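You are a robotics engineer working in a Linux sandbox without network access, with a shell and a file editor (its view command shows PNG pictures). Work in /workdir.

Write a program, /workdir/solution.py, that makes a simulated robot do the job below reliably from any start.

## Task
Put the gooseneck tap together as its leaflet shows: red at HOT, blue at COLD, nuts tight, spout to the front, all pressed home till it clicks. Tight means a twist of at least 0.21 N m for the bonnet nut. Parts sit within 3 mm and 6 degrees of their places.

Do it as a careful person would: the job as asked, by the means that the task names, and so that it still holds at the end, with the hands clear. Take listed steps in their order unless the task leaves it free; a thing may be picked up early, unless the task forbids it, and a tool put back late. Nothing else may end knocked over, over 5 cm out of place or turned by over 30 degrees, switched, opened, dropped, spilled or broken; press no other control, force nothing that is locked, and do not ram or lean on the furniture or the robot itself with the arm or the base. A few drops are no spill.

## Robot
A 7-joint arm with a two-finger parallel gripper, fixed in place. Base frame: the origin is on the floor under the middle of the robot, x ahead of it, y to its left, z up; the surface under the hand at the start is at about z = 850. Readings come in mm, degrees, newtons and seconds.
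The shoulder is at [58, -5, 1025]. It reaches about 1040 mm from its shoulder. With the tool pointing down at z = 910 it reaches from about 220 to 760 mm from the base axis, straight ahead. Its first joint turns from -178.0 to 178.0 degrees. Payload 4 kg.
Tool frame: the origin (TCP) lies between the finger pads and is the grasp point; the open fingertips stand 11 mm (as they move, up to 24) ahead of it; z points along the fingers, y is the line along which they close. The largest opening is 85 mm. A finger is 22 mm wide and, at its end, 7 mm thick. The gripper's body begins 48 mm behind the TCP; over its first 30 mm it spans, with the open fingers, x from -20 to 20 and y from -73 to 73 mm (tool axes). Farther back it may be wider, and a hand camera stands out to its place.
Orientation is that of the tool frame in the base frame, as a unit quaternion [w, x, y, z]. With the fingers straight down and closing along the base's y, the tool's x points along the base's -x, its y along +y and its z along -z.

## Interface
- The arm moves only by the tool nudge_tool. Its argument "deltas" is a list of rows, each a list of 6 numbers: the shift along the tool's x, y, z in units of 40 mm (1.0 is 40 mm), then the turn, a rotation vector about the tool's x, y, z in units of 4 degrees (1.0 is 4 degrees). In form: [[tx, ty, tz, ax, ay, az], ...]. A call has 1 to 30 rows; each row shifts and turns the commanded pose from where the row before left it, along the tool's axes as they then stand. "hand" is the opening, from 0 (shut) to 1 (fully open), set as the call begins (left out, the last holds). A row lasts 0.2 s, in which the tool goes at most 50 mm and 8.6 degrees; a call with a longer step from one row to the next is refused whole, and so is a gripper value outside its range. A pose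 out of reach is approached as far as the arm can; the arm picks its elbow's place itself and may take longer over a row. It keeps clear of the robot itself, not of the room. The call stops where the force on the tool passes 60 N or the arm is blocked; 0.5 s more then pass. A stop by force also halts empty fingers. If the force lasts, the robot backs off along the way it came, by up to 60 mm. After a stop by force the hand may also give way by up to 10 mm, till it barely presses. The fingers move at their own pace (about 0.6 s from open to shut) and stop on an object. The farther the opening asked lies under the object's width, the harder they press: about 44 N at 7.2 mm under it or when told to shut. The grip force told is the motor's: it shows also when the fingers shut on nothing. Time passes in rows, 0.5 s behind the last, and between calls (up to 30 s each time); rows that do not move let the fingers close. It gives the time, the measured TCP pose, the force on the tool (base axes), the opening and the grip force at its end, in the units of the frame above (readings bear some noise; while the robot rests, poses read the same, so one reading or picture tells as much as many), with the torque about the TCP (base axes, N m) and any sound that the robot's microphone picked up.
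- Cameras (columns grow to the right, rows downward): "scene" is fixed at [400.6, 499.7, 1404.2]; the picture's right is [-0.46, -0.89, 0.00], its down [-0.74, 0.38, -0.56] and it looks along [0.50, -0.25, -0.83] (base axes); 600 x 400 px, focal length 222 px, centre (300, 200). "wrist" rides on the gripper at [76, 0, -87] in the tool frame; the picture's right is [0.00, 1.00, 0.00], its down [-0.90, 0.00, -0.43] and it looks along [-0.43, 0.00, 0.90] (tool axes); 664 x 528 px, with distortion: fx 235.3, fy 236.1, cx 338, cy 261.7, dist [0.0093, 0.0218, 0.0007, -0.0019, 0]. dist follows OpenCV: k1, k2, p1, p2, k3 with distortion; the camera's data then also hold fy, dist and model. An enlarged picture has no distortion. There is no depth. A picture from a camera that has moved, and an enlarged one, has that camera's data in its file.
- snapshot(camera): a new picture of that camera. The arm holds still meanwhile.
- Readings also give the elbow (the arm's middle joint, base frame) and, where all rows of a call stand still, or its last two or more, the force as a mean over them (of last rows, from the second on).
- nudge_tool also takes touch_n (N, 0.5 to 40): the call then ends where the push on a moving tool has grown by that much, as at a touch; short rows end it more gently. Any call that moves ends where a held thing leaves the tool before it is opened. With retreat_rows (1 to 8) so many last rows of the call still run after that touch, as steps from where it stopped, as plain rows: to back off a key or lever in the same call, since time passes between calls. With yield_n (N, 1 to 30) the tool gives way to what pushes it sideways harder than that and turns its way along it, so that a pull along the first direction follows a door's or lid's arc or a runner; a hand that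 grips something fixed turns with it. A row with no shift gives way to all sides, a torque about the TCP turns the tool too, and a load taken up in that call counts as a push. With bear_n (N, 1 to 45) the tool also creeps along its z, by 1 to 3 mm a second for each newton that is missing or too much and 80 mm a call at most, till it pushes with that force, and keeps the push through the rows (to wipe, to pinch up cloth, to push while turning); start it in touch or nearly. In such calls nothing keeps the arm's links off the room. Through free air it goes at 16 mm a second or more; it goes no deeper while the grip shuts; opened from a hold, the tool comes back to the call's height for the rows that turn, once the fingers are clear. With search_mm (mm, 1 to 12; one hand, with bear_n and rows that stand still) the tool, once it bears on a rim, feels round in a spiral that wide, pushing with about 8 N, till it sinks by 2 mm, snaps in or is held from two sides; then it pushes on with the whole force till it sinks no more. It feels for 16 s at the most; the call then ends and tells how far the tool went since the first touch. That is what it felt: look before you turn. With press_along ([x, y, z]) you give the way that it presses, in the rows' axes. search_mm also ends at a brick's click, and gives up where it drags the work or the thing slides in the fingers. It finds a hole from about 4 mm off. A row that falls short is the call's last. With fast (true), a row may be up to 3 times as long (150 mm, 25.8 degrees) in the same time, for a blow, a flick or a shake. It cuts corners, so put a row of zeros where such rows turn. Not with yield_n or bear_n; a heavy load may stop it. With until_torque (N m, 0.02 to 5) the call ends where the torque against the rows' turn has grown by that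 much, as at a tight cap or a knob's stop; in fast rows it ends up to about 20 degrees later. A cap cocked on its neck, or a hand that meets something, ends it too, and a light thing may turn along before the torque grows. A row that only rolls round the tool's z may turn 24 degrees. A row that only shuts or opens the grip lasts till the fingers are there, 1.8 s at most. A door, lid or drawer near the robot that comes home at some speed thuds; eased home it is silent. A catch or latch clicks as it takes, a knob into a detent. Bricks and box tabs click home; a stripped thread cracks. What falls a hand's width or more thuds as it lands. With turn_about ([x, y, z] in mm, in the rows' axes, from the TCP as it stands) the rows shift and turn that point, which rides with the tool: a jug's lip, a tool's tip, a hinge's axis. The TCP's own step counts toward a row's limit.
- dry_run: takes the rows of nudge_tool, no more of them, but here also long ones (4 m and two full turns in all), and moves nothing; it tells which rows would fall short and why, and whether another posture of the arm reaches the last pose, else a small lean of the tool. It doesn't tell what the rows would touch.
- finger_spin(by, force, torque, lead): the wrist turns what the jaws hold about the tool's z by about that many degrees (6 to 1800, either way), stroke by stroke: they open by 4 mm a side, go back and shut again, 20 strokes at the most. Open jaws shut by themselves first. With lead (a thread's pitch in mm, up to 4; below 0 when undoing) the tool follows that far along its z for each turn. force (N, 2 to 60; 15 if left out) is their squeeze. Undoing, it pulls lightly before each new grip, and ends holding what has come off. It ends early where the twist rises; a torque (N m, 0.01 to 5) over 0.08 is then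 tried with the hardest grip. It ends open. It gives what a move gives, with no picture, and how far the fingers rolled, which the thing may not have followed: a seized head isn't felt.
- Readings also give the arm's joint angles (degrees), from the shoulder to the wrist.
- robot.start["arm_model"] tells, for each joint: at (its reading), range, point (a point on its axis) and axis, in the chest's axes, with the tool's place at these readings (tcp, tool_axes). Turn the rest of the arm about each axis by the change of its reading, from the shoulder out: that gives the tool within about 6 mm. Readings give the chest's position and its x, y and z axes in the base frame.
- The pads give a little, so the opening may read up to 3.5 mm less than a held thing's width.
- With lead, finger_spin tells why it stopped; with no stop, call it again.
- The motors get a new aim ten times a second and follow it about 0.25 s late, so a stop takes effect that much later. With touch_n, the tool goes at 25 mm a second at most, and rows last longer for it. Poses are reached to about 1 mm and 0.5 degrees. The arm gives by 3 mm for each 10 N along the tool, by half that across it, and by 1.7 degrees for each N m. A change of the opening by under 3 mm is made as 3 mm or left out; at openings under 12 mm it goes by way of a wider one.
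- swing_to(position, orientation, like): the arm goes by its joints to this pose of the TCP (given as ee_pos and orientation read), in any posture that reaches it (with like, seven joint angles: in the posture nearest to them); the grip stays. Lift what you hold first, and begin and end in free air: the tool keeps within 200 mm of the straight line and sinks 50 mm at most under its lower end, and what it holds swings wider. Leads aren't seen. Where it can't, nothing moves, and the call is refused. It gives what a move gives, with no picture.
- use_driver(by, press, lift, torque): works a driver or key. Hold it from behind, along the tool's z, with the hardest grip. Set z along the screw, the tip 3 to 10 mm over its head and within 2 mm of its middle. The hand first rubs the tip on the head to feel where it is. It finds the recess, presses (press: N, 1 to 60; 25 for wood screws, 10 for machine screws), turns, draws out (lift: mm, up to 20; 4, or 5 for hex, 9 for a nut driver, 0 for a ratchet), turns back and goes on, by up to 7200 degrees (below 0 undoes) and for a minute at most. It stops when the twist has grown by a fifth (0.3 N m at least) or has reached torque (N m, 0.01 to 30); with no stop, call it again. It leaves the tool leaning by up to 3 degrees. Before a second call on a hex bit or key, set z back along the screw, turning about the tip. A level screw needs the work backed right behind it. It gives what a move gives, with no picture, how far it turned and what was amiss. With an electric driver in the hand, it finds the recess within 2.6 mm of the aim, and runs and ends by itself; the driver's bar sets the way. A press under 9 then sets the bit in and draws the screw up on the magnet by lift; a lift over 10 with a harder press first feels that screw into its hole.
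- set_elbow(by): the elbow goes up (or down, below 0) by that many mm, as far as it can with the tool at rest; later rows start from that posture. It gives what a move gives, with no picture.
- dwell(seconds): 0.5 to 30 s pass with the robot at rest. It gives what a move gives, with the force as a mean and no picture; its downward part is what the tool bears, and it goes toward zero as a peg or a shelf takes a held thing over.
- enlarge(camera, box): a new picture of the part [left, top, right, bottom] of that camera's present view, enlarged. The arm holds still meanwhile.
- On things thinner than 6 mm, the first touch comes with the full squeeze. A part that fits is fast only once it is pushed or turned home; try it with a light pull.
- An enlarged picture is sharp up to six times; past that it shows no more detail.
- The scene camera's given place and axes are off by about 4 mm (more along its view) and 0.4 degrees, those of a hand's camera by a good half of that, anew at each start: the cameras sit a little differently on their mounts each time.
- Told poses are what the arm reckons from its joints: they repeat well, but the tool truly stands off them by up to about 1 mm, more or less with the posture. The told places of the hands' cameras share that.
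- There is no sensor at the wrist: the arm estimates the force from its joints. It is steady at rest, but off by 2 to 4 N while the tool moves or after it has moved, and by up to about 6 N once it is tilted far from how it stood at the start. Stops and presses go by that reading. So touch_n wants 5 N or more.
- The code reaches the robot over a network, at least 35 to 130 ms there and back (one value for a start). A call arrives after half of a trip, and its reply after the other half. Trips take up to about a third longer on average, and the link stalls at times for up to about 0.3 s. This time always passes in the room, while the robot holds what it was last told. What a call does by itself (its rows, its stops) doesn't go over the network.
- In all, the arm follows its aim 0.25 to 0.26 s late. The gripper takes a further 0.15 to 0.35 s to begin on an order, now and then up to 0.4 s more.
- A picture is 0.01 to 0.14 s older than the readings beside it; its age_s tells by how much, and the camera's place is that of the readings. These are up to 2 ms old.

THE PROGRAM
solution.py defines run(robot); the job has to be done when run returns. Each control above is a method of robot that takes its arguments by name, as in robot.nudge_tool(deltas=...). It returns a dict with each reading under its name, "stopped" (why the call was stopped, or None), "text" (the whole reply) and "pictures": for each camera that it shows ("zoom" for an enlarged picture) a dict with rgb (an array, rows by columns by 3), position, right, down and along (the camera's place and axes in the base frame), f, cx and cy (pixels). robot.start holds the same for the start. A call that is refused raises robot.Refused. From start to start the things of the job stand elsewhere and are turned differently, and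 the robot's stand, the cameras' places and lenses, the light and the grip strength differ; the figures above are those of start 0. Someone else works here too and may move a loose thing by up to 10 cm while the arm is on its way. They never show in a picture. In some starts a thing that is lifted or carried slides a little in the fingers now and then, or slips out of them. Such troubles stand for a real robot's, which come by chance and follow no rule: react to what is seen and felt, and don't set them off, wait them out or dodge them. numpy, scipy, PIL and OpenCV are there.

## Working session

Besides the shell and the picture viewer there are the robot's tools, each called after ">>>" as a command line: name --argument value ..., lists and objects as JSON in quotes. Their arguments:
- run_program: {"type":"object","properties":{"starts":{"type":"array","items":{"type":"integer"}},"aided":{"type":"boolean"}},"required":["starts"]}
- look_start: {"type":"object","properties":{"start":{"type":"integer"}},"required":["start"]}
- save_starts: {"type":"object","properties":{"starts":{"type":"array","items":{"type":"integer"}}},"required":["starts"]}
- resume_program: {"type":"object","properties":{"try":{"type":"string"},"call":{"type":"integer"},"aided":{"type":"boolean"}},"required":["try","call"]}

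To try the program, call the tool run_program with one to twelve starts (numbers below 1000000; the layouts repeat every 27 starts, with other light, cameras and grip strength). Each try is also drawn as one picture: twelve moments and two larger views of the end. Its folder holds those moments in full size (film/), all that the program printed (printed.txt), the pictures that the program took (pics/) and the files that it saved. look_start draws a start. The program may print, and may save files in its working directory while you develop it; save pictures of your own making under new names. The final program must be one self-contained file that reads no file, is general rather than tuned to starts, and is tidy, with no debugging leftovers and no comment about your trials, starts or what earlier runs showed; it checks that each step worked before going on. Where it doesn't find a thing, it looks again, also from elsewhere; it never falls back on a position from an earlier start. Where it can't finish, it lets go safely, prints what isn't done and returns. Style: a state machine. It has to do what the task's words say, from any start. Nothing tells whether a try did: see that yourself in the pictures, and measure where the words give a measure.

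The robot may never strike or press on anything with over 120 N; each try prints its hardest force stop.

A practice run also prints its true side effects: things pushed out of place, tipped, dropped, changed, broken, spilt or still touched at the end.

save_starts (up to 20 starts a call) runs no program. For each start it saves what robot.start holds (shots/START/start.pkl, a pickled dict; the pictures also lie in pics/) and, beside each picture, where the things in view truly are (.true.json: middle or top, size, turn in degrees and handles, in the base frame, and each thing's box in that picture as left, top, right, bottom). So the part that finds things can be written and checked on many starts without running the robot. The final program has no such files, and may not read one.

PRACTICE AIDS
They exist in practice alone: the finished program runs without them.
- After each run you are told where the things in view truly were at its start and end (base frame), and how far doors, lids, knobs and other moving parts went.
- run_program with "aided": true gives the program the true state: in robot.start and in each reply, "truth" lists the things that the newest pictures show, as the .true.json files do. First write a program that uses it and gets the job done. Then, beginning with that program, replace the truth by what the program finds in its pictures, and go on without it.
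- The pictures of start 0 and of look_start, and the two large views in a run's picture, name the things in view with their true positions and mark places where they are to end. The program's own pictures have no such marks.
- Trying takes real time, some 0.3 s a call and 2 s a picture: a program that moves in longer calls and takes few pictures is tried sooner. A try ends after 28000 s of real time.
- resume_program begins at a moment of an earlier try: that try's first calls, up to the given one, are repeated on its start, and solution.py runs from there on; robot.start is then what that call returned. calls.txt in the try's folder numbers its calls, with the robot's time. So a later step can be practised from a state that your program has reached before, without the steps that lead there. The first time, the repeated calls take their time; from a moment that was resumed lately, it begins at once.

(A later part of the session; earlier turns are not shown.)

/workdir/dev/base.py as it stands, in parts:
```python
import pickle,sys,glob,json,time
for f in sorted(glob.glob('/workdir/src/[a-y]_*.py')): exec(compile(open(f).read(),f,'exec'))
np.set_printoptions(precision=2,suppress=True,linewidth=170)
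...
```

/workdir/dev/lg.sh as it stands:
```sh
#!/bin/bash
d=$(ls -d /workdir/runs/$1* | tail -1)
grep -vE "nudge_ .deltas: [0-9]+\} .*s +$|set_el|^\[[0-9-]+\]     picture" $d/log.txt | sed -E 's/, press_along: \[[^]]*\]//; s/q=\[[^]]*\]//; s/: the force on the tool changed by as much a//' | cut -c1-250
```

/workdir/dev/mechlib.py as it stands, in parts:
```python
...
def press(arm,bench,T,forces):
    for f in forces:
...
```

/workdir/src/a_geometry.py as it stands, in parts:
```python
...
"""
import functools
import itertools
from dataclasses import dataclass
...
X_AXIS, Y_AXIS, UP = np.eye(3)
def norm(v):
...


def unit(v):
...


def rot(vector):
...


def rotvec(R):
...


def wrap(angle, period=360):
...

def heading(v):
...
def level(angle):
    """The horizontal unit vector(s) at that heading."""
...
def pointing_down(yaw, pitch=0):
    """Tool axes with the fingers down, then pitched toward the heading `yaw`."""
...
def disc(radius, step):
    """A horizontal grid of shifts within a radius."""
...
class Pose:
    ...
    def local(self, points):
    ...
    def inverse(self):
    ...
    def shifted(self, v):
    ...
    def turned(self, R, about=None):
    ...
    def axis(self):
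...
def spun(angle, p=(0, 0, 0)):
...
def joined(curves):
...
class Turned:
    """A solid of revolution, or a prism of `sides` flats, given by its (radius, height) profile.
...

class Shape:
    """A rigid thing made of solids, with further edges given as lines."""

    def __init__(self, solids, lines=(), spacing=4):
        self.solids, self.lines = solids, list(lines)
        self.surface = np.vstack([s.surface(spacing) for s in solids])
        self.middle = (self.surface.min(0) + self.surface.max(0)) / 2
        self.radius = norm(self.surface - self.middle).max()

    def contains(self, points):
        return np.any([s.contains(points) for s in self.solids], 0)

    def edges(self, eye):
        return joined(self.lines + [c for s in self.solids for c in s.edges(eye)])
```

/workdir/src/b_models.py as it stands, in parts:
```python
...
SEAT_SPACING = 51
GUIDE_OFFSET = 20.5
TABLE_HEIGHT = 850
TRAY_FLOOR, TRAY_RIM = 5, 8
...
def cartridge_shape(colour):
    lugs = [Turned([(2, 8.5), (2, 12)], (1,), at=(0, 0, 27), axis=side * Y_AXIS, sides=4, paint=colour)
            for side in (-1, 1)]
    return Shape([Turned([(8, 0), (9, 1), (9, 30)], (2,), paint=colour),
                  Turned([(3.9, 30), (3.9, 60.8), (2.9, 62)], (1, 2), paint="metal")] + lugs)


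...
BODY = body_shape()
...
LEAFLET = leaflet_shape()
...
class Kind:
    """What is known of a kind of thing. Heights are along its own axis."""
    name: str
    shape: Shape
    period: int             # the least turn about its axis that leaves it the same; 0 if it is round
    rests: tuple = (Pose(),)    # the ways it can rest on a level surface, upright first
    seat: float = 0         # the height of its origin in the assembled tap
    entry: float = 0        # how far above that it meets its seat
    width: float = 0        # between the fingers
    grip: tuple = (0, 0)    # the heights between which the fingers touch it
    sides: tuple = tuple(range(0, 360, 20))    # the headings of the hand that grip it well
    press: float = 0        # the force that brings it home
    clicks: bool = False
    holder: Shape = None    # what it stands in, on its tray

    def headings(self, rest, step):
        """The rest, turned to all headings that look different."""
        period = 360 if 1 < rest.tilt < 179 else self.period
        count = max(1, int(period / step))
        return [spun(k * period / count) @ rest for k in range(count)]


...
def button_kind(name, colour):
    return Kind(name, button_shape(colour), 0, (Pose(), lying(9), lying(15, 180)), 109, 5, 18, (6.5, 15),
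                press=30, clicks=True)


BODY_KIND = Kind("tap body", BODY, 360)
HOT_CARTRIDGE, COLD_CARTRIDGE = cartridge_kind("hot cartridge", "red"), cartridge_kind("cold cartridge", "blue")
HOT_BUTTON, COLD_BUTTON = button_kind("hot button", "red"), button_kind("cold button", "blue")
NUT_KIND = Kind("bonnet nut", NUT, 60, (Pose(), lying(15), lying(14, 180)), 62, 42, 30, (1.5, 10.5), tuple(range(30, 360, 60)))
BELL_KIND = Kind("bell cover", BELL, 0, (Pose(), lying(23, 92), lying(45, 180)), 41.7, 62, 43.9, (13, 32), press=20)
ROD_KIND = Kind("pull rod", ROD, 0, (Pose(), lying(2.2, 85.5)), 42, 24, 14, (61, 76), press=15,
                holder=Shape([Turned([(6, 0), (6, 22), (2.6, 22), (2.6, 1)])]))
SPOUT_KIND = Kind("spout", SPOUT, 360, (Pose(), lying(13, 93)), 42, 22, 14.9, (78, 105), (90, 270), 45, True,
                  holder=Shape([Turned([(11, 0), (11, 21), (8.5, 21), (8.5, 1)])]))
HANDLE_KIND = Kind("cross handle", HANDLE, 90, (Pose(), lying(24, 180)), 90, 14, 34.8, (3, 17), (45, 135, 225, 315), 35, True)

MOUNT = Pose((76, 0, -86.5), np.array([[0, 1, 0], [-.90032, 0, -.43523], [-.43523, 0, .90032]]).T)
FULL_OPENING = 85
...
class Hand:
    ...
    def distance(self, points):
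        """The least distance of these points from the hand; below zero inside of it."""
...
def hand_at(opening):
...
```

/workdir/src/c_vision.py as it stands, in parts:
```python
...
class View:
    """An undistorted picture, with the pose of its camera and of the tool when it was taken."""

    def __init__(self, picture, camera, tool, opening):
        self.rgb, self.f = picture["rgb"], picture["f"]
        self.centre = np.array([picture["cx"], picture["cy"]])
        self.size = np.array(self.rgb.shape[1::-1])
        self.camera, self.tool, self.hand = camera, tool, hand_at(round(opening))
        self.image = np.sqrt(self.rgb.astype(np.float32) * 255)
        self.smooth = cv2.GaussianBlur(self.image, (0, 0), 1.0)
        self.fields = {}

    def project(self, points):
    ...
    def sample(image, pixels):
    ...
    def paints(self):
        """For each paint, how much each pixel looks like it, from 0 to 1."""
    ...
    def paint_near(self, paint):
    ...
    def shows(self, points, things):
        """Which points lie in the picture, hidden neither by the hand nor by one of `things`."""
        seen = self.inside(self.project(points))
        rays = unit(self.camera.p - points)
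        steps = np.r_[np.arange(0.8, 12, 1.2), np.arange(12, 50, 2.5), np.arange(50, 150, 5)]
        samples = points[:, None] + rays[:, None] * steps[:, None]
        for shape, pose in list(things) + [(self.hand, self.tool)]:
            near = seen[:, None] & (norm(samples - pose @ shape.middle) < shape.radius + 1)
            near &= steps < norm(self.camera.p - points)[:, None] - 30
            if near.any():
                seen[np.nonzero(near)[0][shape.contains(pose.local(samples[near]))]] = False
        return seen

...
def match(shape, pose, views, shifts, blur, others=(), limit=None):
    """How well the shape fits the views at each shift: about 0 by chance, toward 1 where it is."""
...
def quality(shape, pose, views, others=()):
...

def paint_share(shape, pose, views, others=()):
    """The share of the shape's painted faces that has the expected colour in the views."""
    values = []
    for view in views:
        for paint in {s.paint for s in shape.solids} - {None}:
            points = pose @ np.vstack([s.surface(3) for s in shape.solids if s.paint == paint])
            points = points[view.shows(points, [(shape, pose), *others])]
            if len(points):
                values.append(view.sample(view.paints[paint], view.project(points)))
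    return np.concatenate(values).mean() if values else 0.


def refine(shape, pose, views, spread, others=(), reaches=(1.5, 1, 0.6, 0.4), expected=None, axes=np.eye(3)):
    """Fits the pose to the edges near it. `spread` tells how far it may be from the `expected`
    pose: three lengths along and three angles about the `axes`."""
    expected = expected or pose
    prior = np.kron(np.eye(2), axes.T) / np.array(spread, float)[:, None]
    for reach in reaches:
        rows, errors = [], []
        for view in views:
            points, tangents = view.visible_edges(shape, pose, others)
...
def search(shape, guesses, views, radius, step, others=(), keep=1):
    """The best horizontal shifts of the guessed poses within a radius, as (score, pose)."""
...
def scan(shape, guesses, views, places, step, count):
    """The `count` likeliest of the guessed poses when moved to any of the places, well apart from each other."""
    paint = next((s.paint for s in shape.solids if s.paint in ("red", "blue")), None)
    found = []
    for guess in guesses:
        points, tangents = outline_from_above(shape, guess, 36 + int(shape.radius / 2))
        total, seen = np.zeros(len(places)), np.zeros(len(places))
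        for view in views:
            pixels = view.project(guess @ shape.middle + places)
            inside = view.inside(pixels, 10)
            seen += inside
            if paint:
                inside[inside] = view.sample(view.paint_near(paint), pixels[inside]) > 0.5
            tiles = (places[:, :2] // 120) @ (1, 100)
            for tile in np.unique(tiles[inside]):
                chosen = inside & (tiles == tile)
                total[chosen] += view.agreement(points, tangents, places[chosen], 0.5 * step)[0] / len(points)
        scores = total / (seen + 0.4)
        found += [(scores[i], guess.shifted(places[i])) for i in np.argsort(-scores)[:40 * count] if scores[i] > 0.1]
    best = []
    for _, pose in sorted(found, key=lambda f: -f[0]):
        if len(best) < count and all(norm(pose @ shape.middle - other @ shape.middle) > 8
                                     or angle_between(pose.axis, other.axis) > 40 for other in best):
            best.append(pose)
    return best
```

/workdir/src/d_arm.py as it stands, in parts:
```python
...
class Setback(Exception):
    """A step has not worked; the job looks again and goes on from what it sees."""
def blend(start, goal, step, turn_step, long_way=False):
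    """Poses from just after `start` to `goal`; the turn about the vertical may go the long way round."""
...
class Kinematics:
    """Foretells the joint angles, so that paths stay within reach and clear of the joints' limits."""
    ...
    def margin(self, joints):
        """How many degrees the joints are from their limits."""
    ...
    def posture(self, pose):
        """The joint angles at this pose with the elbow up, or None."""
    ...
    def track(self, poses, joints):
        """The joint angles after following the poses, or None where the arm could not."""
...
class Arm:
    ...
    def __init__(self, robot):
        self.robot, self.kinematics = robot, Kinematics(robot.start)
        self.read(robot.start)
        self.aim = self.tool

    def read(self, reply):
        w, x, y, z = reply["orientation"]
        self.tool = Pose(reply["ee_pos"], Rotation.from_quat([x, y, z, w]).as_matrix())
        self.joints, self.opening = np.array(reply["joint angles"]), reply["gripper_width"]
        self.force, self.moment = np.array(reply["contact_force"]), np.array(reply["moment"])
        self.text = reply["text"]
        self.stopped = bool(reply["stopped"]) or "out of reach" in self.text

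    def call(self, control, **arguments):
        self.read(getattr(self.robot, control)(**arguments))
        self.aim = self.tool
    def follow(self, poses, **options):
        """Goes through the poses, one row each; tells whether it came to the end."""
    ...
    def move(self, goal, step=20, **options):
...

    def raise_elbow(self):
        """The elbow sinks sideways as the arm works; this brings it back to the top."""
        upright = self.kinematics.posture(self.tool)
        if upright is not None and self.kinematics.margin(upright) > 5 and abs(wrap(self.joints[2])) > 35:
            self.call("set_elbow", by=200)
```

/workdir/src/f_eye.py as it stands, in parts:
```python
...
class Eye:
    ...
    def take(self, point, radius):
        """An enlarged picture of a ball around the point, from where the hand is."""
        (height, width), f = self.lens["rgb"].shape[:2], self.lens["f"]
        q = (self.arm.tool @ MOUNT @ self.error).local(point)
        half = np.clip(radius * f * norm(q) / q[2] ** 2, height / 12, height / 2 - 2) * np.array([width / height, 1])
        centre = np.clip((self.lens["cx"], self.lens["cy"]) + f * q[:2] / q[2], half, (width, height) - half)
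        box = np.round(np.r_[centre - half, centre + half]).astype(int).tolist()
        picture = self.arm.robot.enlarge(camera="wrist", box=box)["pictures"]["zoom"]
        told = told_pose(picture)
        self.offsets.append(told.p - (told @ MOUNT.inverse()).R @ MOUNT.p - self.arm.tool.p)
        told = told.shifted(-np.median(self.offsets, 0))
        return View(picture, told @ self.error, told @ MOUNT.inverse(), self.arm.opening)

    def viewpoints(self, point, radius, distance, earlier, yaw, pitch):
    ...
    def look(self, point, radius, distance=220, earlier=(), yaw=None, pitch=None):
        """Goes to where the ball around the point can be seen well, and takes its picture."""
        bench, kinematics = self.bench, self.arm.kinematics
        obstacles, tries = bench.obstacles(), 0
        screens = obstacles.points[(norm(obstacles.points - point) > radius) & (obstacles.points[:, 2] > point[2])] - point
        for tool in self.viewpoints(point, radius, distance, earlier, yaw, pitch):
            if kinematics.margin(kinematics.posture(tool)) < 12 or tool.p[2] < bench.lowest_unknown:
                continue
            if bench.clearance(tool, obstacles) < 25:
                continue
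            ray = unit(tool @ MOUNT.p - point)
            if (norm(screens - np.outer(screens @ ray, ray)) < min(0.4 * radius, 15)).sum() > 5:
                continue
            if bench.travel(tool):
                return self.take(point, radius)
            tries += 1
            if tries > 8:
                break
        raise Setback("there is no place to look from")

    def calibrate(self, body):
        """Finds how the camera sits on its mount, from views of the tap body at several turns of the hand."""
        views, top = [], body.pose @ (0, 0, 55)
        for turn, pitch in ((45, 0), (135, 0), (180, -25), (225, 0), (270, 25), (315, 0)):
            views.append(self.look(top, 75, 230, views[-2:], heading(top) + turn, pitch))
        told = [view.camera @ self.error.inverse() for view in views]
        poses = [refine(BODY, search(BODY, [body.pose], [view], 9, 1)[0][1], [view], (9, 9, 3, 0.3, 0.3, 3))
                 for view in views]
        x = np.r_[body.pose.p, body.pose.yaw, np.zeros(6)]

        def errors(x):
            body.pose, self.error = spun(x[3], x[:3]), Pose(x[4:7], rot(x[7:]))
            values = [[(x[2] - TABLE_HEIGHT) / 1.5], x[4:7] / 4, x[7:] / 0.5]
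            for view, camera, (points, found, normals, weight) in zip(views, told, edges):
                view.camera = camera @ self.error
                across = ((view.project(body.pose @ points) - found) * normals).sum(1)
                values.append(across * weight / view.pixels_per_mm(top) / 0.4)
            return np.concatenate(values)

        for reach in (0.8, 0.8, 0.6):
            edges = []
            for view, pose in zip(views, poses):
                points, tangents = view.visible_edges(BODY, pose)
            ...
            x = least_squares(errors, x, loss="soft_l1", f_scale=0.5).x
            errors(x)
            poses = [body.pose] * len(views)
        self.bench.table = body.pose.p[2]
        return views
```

View /workdir/dev/m2.png

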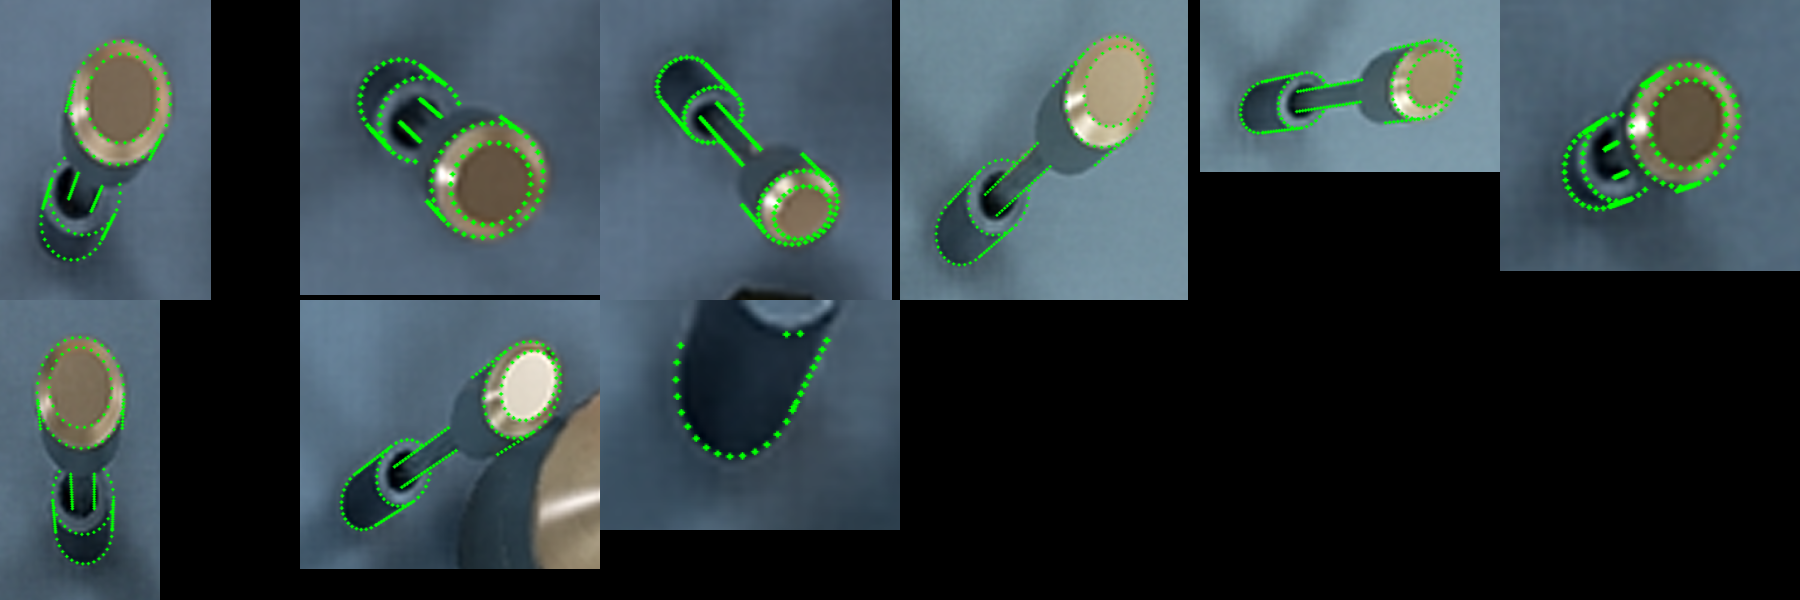

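```bash
cd /workdir && python3 - <<'E'
def sub(f,a,b):
    s=open('src/'+f).read(); assert a in s,(f,a); open('src/'+f,'w').write(s.replace(a,b))
s=open('src/a_geometry.py').read()
s=s[:s.index('class Shape:')]+'''class Shape:
    """A rigid thing made of solids, with further edges given as lines."""

    def __init__(self, solids, lines=(), spacing=4):
        self.solids, self.lines = solids, list(lines)
        self.surface = np.vstack([s.surface(spacing) for s in solids])
        self.middle = (self.surface.min(0) + self.surface.max(0)) / 2
        self.radius = norm(self.surface - self.middle).max()

    def contains(self, points):
        return np.any([s.contains(points) for s in self.solids], 0)

    def edges(self, eye):
        return joined(self.lines + [c for s in self.solids for c in s.edges(eye)])


class Placed:
    """A shape at a pose, to serve as one solid of a larger shape."""

    def __init__(self, shape, frame):
        self.shape, self.frame, self.paint = shape, frame, None

    def contains(self, points):
        points = self.frame.local(points)
        inside = norm(points - self.shape.middle) < self.shape.radius + 1
        inside[inside] = self.shape.contains(points[inside])
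        return inside

    def edges(self, eye):
        points, tangents = self.shape.edges(self.frame.local(eye))
        return [(self.frame @ points, tangents @ self.frame.R.T)]

    def surface(self, spacing):
        return self.frame @ self.shape.surface
'''
s=s.replace("import functools\n","import collections\nimport enum\nimport functools\n")
open('src/a_geometry.py','w').write(s)

sub('b_models.py','''holder=Shape([Turned([(6, 0), (6, 22), (2.6, 22), (2.6, 1)])]))''','''holder=Shape([Turned([(6, 0), (6, 22), (2.6, 22), (2.6, 1)], (0, 1))]))''')
sub('b_models.py','''holder=Shape([Turned([(11, 0), (11, 21), (8.5, 21), (8.5, 1)])]))''','''holder=Shape([Turned([(11, 0), (11, 21), (8.5, 21), (8.5, 1)])]), sidestep=6)''')
sub('b_models.py','''    holder: Shape = None    # what it stands in, on its tray
''','''    holder: Shape = None    # what it stands in, on its tray
    sidestep: float = 0     # how far to the front it has to come down, to pass the rod's knob
''')
sub('b_models.py','109, 5, 18, (6.5, 15),','108, 6, 18, (7.5, 15),')
sub('b_models.py','''MOUNT = Pose(''','''HOT, COLD, CENTRE, GUIDE = (-SEAT_SPACING, 0), (SEAT_SPACING, 0), (0, 0), (0, GUIDE_OFFSET)
STEPS = [(HOT_CARTRIDGE, HOT), (COLD_CARTRIDGE, COLD), (NUT_KIND, HOT), (NUT_KIND, COLD),
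         (BELL_KIND, HOT), (BELL_KIND, COLD), (ROD_KIND, GUIDE), (SPOUT_KIND, CENTRE),
         (HANDLE_KIND, HOT), (HANDLE_KIND, COLD), (HOT_BUTTON, HOT), (COLD_BUTTON, COLD)]

MOUNT = Pose(''')

sub('c_vision.py','''    def __init__(self, picture, camera, tool, opening):''','''    def __init__(self, picture, camera, screens=()):''')
sub('c_vision.py','''"""An undistorted picture, with the pose of its camera and of the tool when it was taken."""''','''"""An undistorted picture with the pose of its camera. `screens` are the hand and its load, as (shape, pose)."""''')
sub('c_vision.py','''        self.camera, self.tool, self.hand = camera, tool, hand_at(round(opening))
''','''        self.camera, self.screens = camera, list(screens)
''')
sub('c_vision.py','''        for shape, pose in list(things) + [(self.hand, self.tool)]:
''','''        for shape, pose in things + [s for s in self.screens if s[0] is not things[0][0]]:
''')
sub('c_vision.py','''hidden neither by the hand nor by one of `things`."""''','''hidden neither by the hand nor by `things`; they are on the first of these."""''')

sub('d_arm.py','''        self.robot, self.kinematics = robot, Kinematics(robot.start)
''','''        self.robot, self.kinematics = robot, Kinematics(robot.start)
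        self.clicks = 0
''')
sub('d_arm.py','''        self.stopped = bool(reply["stopped"]) or "out of reach" in self.text
''','''        self.stopped = bool(reply["stopped"]) or "out of reach" in self.text
        self.clicks += any(line.startswith("heard") and ("snap" in line or "click" in line)
                           for line in self.text.splitlines())
''')
s=open('src/d_arm.py').read()
s=s[:s.index('    def raise_elbow')]+'''    def press(self, force, poses=None, **options):
        """Bears straight down with that force, at rest or through the poses."""
        self.follow(poses or [self.aim] * 4, bear_n=force, press_along=(-self.aim.R[2]).tolist(), **options)

    def raise_elbow(self):
        """The elbow sinks sideways as the arm works; this brings it back to the top."""
        upright = self.kinematics.posture(self.tool)
        if self.kinematics.margin(upright) > 5 and abs(self.joints[2]) > 35:
            self.call("set_elbow", by=200)

    def swing_to(self, tool):
        """Goes to the pose by the joints, into the posture with the elbow up."""
        x, y, z, w = Rotation.from_matrix(tool.R).as_quat().tolist()
        self.call("swing_to", position=tool.p.tolist(), orientation=[w, x, y, z],
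                  like=self.kinematics.posture(tool).tolist())
'''
open('src/d_arm.py','w').write(s)
E
cat > src/e_bench.py <<'E'


# ---------------------------------------------------------------------------------------------
# The bench as far as it is known, and clear paths over it
# ---------------------------------------------------------------------------------------------

class Thing:
    def __init__(self, shape, pose=None):
        self.shape, self.pose = shape, pose

    @property
    def middle(self):
        return self.pose @ self.shape.middle

    @property
    def points(self):
        return self.pose @ self.shape.surface


class Part(Thing):
    """A part of the tap. Until it is first taken, its shape includes its holder."""

    def __init__(self, kind):
        super().__init__(Shape(kind.shape.solids + kind.holder.solids) if kind.holder else kind.shape)
        self.kind, self.stowed = kind, bool(kind.holder)
        self.failed_grips = []    # the lines along which the fingers have closed in vain
        self.decoys = []          # places where something only looked like this part


class Obstacles:
    def __init__(self, things, floor):
        self.points, self.floor = np.vstack([t.points for t in things] + [np.zeros((1, 3))]), floor
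        self.tree = cKDTree(self.points)

    def from_hand(self, tool, opening):
        """The hand's distance from the things; its palm and camera also count against the trays' rims."""
        hand = hand_at(round(opening))
        near = self.points[self.tree.query_ball_point(tool @ (0, 0, -130), 270)]
        lowest = (tool @ hand.corners[hand.corners[:, 2] < -45])[:, 2].min()
        return min(hand.distance(tool.local(near)), lowest - self.floor - TRAY_RIM)

    def from_shape(self, shape, pose):
        return self.tree.query(pose @ shape.surface[::2], distance_upper_bound=60)[0].min() - 2


class Bench:
    """Knows what stands where and what the hand holds, and takes the hand from place to place."""
    ROOM = 18
    HOME = Pose((420, 60, 1200), pointing_down(-150))

    def __init__(self, arm):
        self.arm, self.things, self.table = arm, [], TABLE_HEIGHT
        self.held, self.grasp = None, None
        self.headroom = 150    # the height over the table at which things may stand unseen

    def standing(self, *but):
        return [t for t in self.things if t.pose is not None and t is not self.held and t not in but]

    def obstacles(self, *but):
        return Obstacles(self.standing(*but), self.table)

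    def height(self, tool):
        """How far the hand and its load would be over the headroom, at that pose."""
        points = hand_at(round(self.arm.opening)).corners
        if self.held:
            points = np.vstack([points, self.grasp @ self.held.shape.surface])
        return (tool @ points)[:, 2].min() - self.table - self.headroom

    def above(self, tool, least=0):
        """The pose straight over this one at the height for travel, and higher by `least` at least."""
        return tool.shifted(UP * max(least, self.ROOM - self.height(tool)))

    def clearance(self, tool, obstacles):
        """The room around the hand as it is now, with what it holds, if it were at that pose."""
        room = min(obstacles.from_hand(tool, self.arm.opening), self.height(tool))
        return min(room, obstacles.from_shape(self.held.shape, tool @ self.grasp)) if self.held else room

    def detours(self, start, goal):
        """Lists of corners from start to goal: the straight way first, then ever higher and nearer to the robot."""
        yield [goal]
        for rise, reach in ((0, 900), (40, 900), (90, 680), (40, 600), (140, 600), (90, 480), (200, 520)):
            height = min(max(start.p[2], goal.p[2]) + rise, self.table + 350)
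            up, over = (Pose(np.r_[end.p[:2] * min(1, reach / norm(end.p[:2])), max(height, end.p[2])], end.R)
                        for end in (start, goal))
            yield [up, over, goal]
            middle = level(heading(up.p + over.p)) * 460 + UP * height
            yield [up, Pose(middle, pointing_down(heading(middle) + 180)), over, goal]

    def route(self, goal):
        """A clear path to the goal that the arm can follow, as a list of poses; or None."""
        arm, obstacles = self.arm, self.obstacles()
        ends = [(end.p, self.clearance(end, obstacles)) for end in (arm.aim, goal)]

        def clear(pose):
            needed = min([self.ROOM] + [room - 1 + 0.1 * norm(pose.p - end) for end, room in ends])
            return self.clearance(pose, obstacles) >= needed

        for corners in self.detours(arm.aim, goal):
            path, start, joints = [], arm.aim, arm.joints
            for corner in corners:
                for long_way in (False, True)[:1 + (abs(wrap(corner.yaw - start.yaw)) > 1)]:
                    leg = blend(start, corner, 35, 7.5, long_way)
                    after = arm.kinematics.track(leg[::-2][::-1], joints)
                    if after is not None and all(map(clear, leg)):
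                        path, start, joints = path + leg + [corner], corner, after
                        break
                else:
                    break
            else:
                return path + [goal]
        return None

    def travel(self, goal):
        """Takes the hand to the goal; tells whether there was a way."""
        self.arm.raise_elbow()
        path = self.route(goal)
        if path and not self.arm.follow(path):
            raise Setback("the arm was stopped on its way")
        return bool(path)

    def withdraw(self, least=0):
        """Lifts the hand straight up until it is clear."""
        goal, obstacles = self.above(self.arm.aim, least), self.obstacles()
        for _ in range(8):
            higher = goal.shifted(UP * 15)
            if self.clearance(goal, obstacles) > self.ROOM - 3 or self.arm.kinematics.track([higher], self.arm.joints) is None:
                break
            goal = higher
        self.arm.move(goal, 15)

    def go_home(self):
        """Swings the arm, high over everything, into its upright posture."""
        arm = self.arm
        reach = min(1, 450 / norm(arm.aim.p[:2]))
        high = Pose(np.r_[arm.aim.p[:2] * reach, self.HOME.p[2]], pointing_down(arm.aim.yaw))
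        if not self.travel(high):
            arm.move(Pose(np.r_[arm.aim.p[:2], high.p[2]], arm.aim.R))
        if arm.tool.p[2] > high.p[2] - 30:
            arm.swing_to(self.HOME)
E
python3 - <<'E'
def sub(f,a,b):
    s=open('/workdir/src/'+f).read(); assert a in s,(f,a); open('/workdir/src/'+f,'w').write(s.replace(a,b))
sub('f_eye.py','''        return View(picture, told @ self.error, told @ MOUNT.inverse(), self.arm.opening)
''','''        screens = [(hand_at(round(self.arm.opening)), self.arm.tool)]
        if self.bench.held:
            screens.append((self.bench.held.shape, self.arm.tool @ self.bench.grasp))
        return View(picture, told @ self.error, screens)
''')
sub('f_eye.py','''            if kinematics.margin(kinematics.posture(tool)) < 12 or tool.p[2] < bench.lowest_unknown:
                continue
            if bench.clearance(tool, obstacles) < 25:
                continue
''','''            if bench.height(tool) < bench.ROOM or kinematics.margin(kinematics.posture(tool)) < 12:
                continue
            if bench.clearance(tool, obstacles) < bench.ROOM:
                continue
''')
sub('f_eye.py','''    def calibrate(self, body):
        """Finds how the camera sits on its mount, from views of the tap body at several turns of the hand."""
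''','''    def looks(self, point, radius, distance=220):
        """Two pictures of the ball, from different sides."""
        first = self.look(point, radius, distance)
        return [first, self.look(point, radius, distance, [first])]

    def sweep(self, x, yaw):
        """Overlapping pictures of the whole bench, from high over the line at x."""
        views, R = [], pointing_down(yaw)
        for y in np.linspace(-330, 570, 8)[::1 if self.arm.tool.p[1] < 120 else -1]:
            place = np.array([x, y, TABLE_HEIGHT + 360]) - R @ MOUNT.p
            place[:2] *= min(1, 590 / norm(place[:2]))
            if self.bench.travel(Pose(place, R)):
                views.append(self.take(np.array([x, y, TABLE_HEIGHT + 15]), 205))
        return views

    def calibrate(self, body):
        """Finds how the camera sits on its mount, from views of the tap body at several turns of the hand."""
''')
sub('f_eye.py','''        self.bench.table = body.pose.p[2]
        return views
''','''        self.bench.table = body.pose.p[2]
        return min(quality(BODY, body.pose, [view]) for view in views)
''')
sub('f_eye.py','''from views of the tap body at several turns of the hand."""''','''from views of the tap body at several turns of the hand.
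        Gives the body's fit in the worst of these views."""''')
E
cat > src/g_finder.py <<'E'


# ---------------------------------------------------------------------------------------------
# Finding things
# ---------------------------------------------------------------------------------------------

class Finder:
    FOUND = 0.3    # the least score of a fit that is believed

    def __init__(self, bench):
        self.bench = bench

    def screens(self, part):
        return [(t.shape, t.pose) for t in self.bench.standing(part)]

    def vacant(self, part, pose):
        """Whether neither another thing nor a known look-alike stands there."""
        gaps = self.bench.obstacles(part).tree.query(pose @ part.shape.surface, distance_upper_bound=3)[0]
        return (gaps < 3).mean() < 0.3 and all(norm(pose @ part.shape.middle - d) > 8 for d in part.decoys)

    def score(self, part, pose, views):
        others = self.screens(part)
        return quality(part.shape, pose, views, others) * min(1, paint_share(part.shape, pose, views, others))

    def fit(self, part, guess, views, radius, turns=(0,), rises=(0,)):
        """The best pose near the guess, as (score, pose). The part is taken to lean only where that fits better."""
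        shape, middle, others = part.shape, guess @ part.shape.middle, self.screens(part)
        views = [v for v in views if v.inside(v.project(middle), 8)]
        views = sorted(views, key=lambda v: norm(v.camera.p - middle))[:4]
        guesses = [guess.turned(rot(UP * turn), middle).shifted(UP * rise) for turn in turns for rise in rises]
        start = search(shape, guesses, views, radius, max(1, radius / 8), others)[0][1]
        flat = start.turned(rot(unit(np.cross(UP, start.axis)) * -wrap(start.tilt, 90)), start @ shape.middle)
        if part.kind is BODY_KIND:
            trials = [(Pose(np.r_[flat.p[:2], self.bench.table], flat.R), (5, 5, 0.1, 0.02, 0.02, 10), 0)]
        elif part.stowed:
            trials = [(start, (5, 5, 1, 2, 2, 10), 0)]
        else:
            trials = [(flat, (5, 5, 3, 0.1, 0.1, 10), 0), (start, (5, 5, 3, 6, 6, 10), 0.04)]
        fits = []
        for pose, spread, handicap in trials:
            pose = refine(shape, pose, views, spread, others, (2, 1.5, 1, 0.6, 0.4))
            fits.append((self.score(part, pose, views) - handicap, pose))
        return max(fits, key=lambda f: f[0])

    def candidates(self, part, views, centre, half, rests):
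        """Where the part may be within a rectangle, as (score, pose), the likeliest first."""
        kind, size = part.kind, part.shape.radius
        step, turn = (4, 6) if size > 90 else (3, 10) if size > 50 else (2.5, 10) if size > 27 else (2.2, 20)
        floor = self.bench.table + (0 if kind is BODY_KIND else TRAY_FLOOR if part.stowed else TRAY_FLOOR / 2)
        rises = (0,) if kind is BODY_KIND or part.stowed else (-TRAY_FLOOR / 2, TRAY_FLOOR / 2)
        ticks = [np.arange(c - h, c + h, step) for c, h in zip(centre, half)]
        places = np.stack(np.meshgrid(*ticks, [floor]), -1).reshape(-1, 3)
        guesses = [pose for rest in rests for pose in kind.headings(rest, turn)]
        found = []
        for guess in scan(part.shape, guesses, views, places, step, 4 if kind is BODY_KIND else 12):
            if self.vacant(part, guess):
                round_ = not kind.period and abs(guess.axis[2]) > 0.99
                turns = (0,) if round_ else (-turn / 2, 0, turn / 2) + (180,) * (kind is BODY_KIND)
                found.append(self.fit(part, guess, views, 3, turns, rises))
        return sorted(found, key=lambda f: -f[0])

    def find(self, part, views, centre, half, rests=None):
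        """Sets the part's pose to the likeliest one within a rectangle; tells whether there was one."""
        rests = rests or part.kind.rests[:1 if part.stowed else None]
        found = self.candidates(part, views, centre, half, rests)
        note("find", part.kind.name, [(round(s, 2), (p @ part.shape.middle).round(), round(p.tilt)) for s, p in found[:3]])  #dev
        part.pose = found[0][1] if found and found[0][0] > 0.7 * self.FOUND else None
        return part.pose is not None

    def confirm(self, part, views):
        """Fits the part where it is thought to be, in close views; tells whether it is there."""
        kind = part.kind
        score, pose = self.fit(part, part.pose, views, 8, (-8, -4, 0, 4, 8) if kind.period else (0,))
        if kind is not BODY_KIND and not part.stowed:
            score, pose = max([(score, pose)] + self.candidates(part, views, pose @ part.shape.middle, (16, 16), kind.rests)
                              * 1 if score < 0.6 or kind.shape.radius < 15 else [(score, pose)], key=lambda f: f[0])
            if kind.period == 180 and pose.tilt < 20:
                score, pose = self.fit(part, pose, views, 1, np.arange(0, 180, 7.5))
        note("confirm", kind.name, round(score, 2), (pose @ part.shape.middle).round(1), round(pose.yaw, 1), round(pose.tilt, 1), true_place(kind.name, pose @ part.shape.middle))  #dev
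        if score > self.FOUND:
            part.pose = pose
        return score > self.FOUND

    def find_leaflet(self, views):
        guesses = [spun(yaw, (700, 120, TABLE_HEIGHT)) for yaw in range(-12, 13, 4)]
        pose = search(LEAFLET, guesses, views, 260, 5)[0][1]
        return refine(LEAFLET, pose, views, (20, 20, 1, 0.3, 0.3, 3), reaches=(8, 5, 3))

    def in_hand(self, view):
        """Fits the held part between the fingers, where it may have slid; gives its score."""
        bench, tool = self.bench, self.bench.arm.tool
        part, others = bench.held, self.screens(bench.held)
        expected = tool @ bench.grasp
        firm = refine(part.shape, expected, [view], (0.3, 0.1, 0.3, 0.3, 0.4, 1), others, (1, 0.6, 0.4), axes=tool.R)
        shifts = disc(12, 1)[:, [0, 2, 1]] @ tool.R.T
        guesses = [expected.turned(rot(tool.R[:, 1] * swing), tool @ (0, 0, 15)) for swing in range(-24, 25, 6)]
        scores = np.array([match(part.shape, guess, [view], shifts, 0.5, others, 150) for guess in guesses])
        swing, shift = np.unravel_index((scores - 0.004 * norm(shifts)).argmax(), scores.shape)
        slid = refine(part.shape, guesses[swing].shifted(shifts[shift]), [view], (2, 0.1, 4, 1, 8, 5), others,
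                      expected=expected, axes=tool.R)
        scores = [quality(part.shape, pose, [view], others) for pose in (firm, slid)]
        note("in hand", np.round(scores, 2), [(tool.R.T @ (p.p - expected.p), tool.R.T @ rotvec(p.R @ expected.R.T)) for p in (firm, slid)])  #dev
        bench.grasp = tool.inverse() @ (slid if scores[1] > scores[0] + 0.08 else firm)
        return max(scores)
E
python3 - <<'E'
def sub(f,a,b):
    s=open('/workdir/src/'+f).read(); assert a in s,(f,a); open('/workdir/src/'+f,'w').write(s.replace(a,b))
sub('g_finder.py','''            score, pose = max([(score, pose)] + self.candidates(part, views, pose @ part.shape.middle, (16, 16), kind.rests)
                              * 1 if score < 0.6 or kind.shape.radius < 15 else [(score, pose)], key=lambda f: f[0])
''','''            if score < 0.55 or kind.shape.radius < 15:
                rivals = self.candidates(part, views, pose @ part.shape.middle, (16, 16), kind.rests)
                score, pose = max([(score, pose)] + rivals, key=lambda f: f[0])
''')
s=open('/workdir/src/c_vision.py').read()
a=s.index('def paint_share'); b=s.index('def refine')
s=s[:a]+'''def paint_share(shape, pose, views, others=()):
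    """How much of the shape's painted faces has the expected colour in the views; 1 is as much as can be asked."""
    values = []
    for paint in {s.paint for s in shape.solids} - {None}:
        surface = pose @ np.vstack([s.surface(3) for s in shape.solids if s.paint == paint])
        for view in views:
            points = surface[view.shows(surface, [(shape, pose), *others])]
            # Bright metal mirrors what is around it, so that little of it shows its own colour.
            values += list(view.sample(view.paints[paint], view.project(points)) / (0.2 if paint == "metal" else 0.6))
        if paint != "metal":
            break
    return np.mean(values) if values else 1.


'''+s[b:]
s=s.replace('''    values = []
    for paint in {s.paint for s in shape.solids} - {None}:
        surface = pose @ np.vstack([s.surface(3) for s in shape.solids if s.paint == paint])
        for view in views:
            points = surface[view.shows(surface, [(shape, pose), *others])]
            # Bright metal mirrors what is around it, so that little of it shows its own colour.
            values += list(view.sample(view.paints[paint], view.project(points)) / (0.2 if paint == "metal" else 0.6))
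        if paint != "metal":
            break
    return np.mean(values) if values else 1.
''','''    if not shape.paint:
        return 1.
    values, surface = [], pose @ np.vstack([s.surface(3) for s in shape.solids if s.paint == shape.paint])
    for view in views:
        points = surface[view.shows(surface, [(shape, pose), *others])]
        values += list(view.sample(view.paints[shape.paint], view.project(points)))
    # Bright metal mirrors what is around it, so that little of it shows its own colour.
    return np.mean(values or [0]) / (0.2 if shape.paint == "metal" else 0.6)
''')
s=s.replace('''    paint = next((s.paint for s in shape.solids if s.paint in ("red", "blue")), None)
    found = []''','''    found = []''').replace('''            if paint:
                inside[inside] = view.sample(view.paint_near(paint), pixels[inside]) > 0.5''','''            if shape.paint in ("red", "blue"):
                inside[inside] = view.sample(view.paint_near(shape.paint), pixels[inside]) > 0.5''')
open('/workdir/src/c_vision.py','w').write(s)
sub('a_geometry.py','''        self.solids, self.lines = solids, list(lines)
''','''        self.solids, self.lines = solids, list(lines)
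        self.paint = next((s.paint for s in solids if s.paint), None)
''')
sub('b_models.py','''Turned([(3.9, 30), (3.9, 60.8), (2.9, 62)], (1, 2), paint="metal")]''','''Turned([(3.9, 30), (3.9, 60.8), (2.9, 62)], (1, 2))]''')
E
```

```text
(no output)
```

```bash
cd /workdir && for r in 007 009 011; do dev/lg.sh $r | grep -E "touch part|spun part|heard|finger " | cut -c1-230; done | head -40
```

```text
[36] touch part in body frame [-50.89  -0.74  63.74] -179.8 0.3
[66] touch part in body frame [51.55 -0.38 59.45] 0.2 0.2
[93] touch part in body frame [-51.12   0.31  67.32] -150.2 0.3
[94]     finger {by: 1440, force: 15, torque: 0.3, lead: 1.5} p=[524.  151.2 937.9] yaw=21 tilt=0.7 F=[-1.4  0.   1.5] M=[ 0.02 -0.21 -0.09] w=51.1/0.2  77.7s  ['mean force: [-1.07, -0.19, 1.14]', 'fingers rolled: 1030.0', 'stroke
[94] spun part in body frame [-51.1    0.23  62.12] -100.0 0.9
[95]     finger {by: 1440, force: 15, torque: 0.3, lead: 1.5} p=[523.8 150.2 937.8] yaw=-247 tilt=0.5 F=[0.1 0.  0.9] M=[-0.01  0.08 -0.05] w=51.1/0.0  30.2s the twist at the wrist rose to the torque asked for ['mean force: [-0.02
[95] spun part in body frame [-51.95  -0.57  62.02] -7.5 0.7
[16] touch part in body frame [51.9  -0.63 70.99] -150.0 0.2
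[17]     finger {by: 1440, force: 15, torque: 0.3, lead: 1.75} p=[573.6 240.  940.7] yaw=21 tilt=0.5 F=[-0.5  0.5  1. ] M=[-0.07 -0.16  0.03] w=45.1/0.0  86.3s  ['fingers rolled: 880.0', 'strokes: 6']
[17] spun part in body frame [51.8  -0.56 64.5 ] 50.0 0.5
[18]     finger {by: 1440, force: 15, torque: 0.3, lead: 1.75} p=[573.8 239.9 939. ] yaw=-168 tilt=1.2 F=[3.4 1.4 0.9] M=[-0.1   0.52  0.01] w=45.1/0.2  69.0s the twist at the wrist rose to the torque asked for ['fingers rolled: 3
[18] spun part in body frame [50.89  0.39 62.78] -138.9 1.3
[36] touch part in body frame [-50.28  -0.62  42.59] 80.1 0.3
[59] touch part in body frame [51.64 -0.46 43.15] -0.2 0.4
[82] touch part in body frame [ 0.46 19.91 42.11] -160.1 0.1
[26] touch part in body frame [-0.72  0.16 42.66] 0.2 0.2
[30]     nudge_ {deltas: 4, bear_n: 25} p=[548.3 196.  995. ] yaw=-30 tilt=0.1 F=[-3.6 -3.5 22.8] M=[-0.13  0.65  0.  ] w=14.9/43.7  2.8s  ['heard: snap']
[54] touch part in body frame [-50.78  -0.07  91.93] -90.2 0.4
[57]     nudge_ {deltas: 4, bear_n: 20} p=[524.2 151.1 967.1] yaw=-165 tilt=0.5 F=[-1.5 -2.  19.2] M=[0.13 0.54 0.02] w=34.8/43.9  2.9s  ['heard: snap']
[80] touch part in body frame [51.35 -0.61 90.72] -90.0 0.2
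[83]     nudge_ {deltas: 4, bear_n: 20} p=[574.1 240.3 967.2] yaw=-255 tilt=1.4 F=[-5.9 -2.9 19.2] M=[ 0.14 -0.28 -0.02] w=34.8/43.7  3.3s  ['heard: snap']
```

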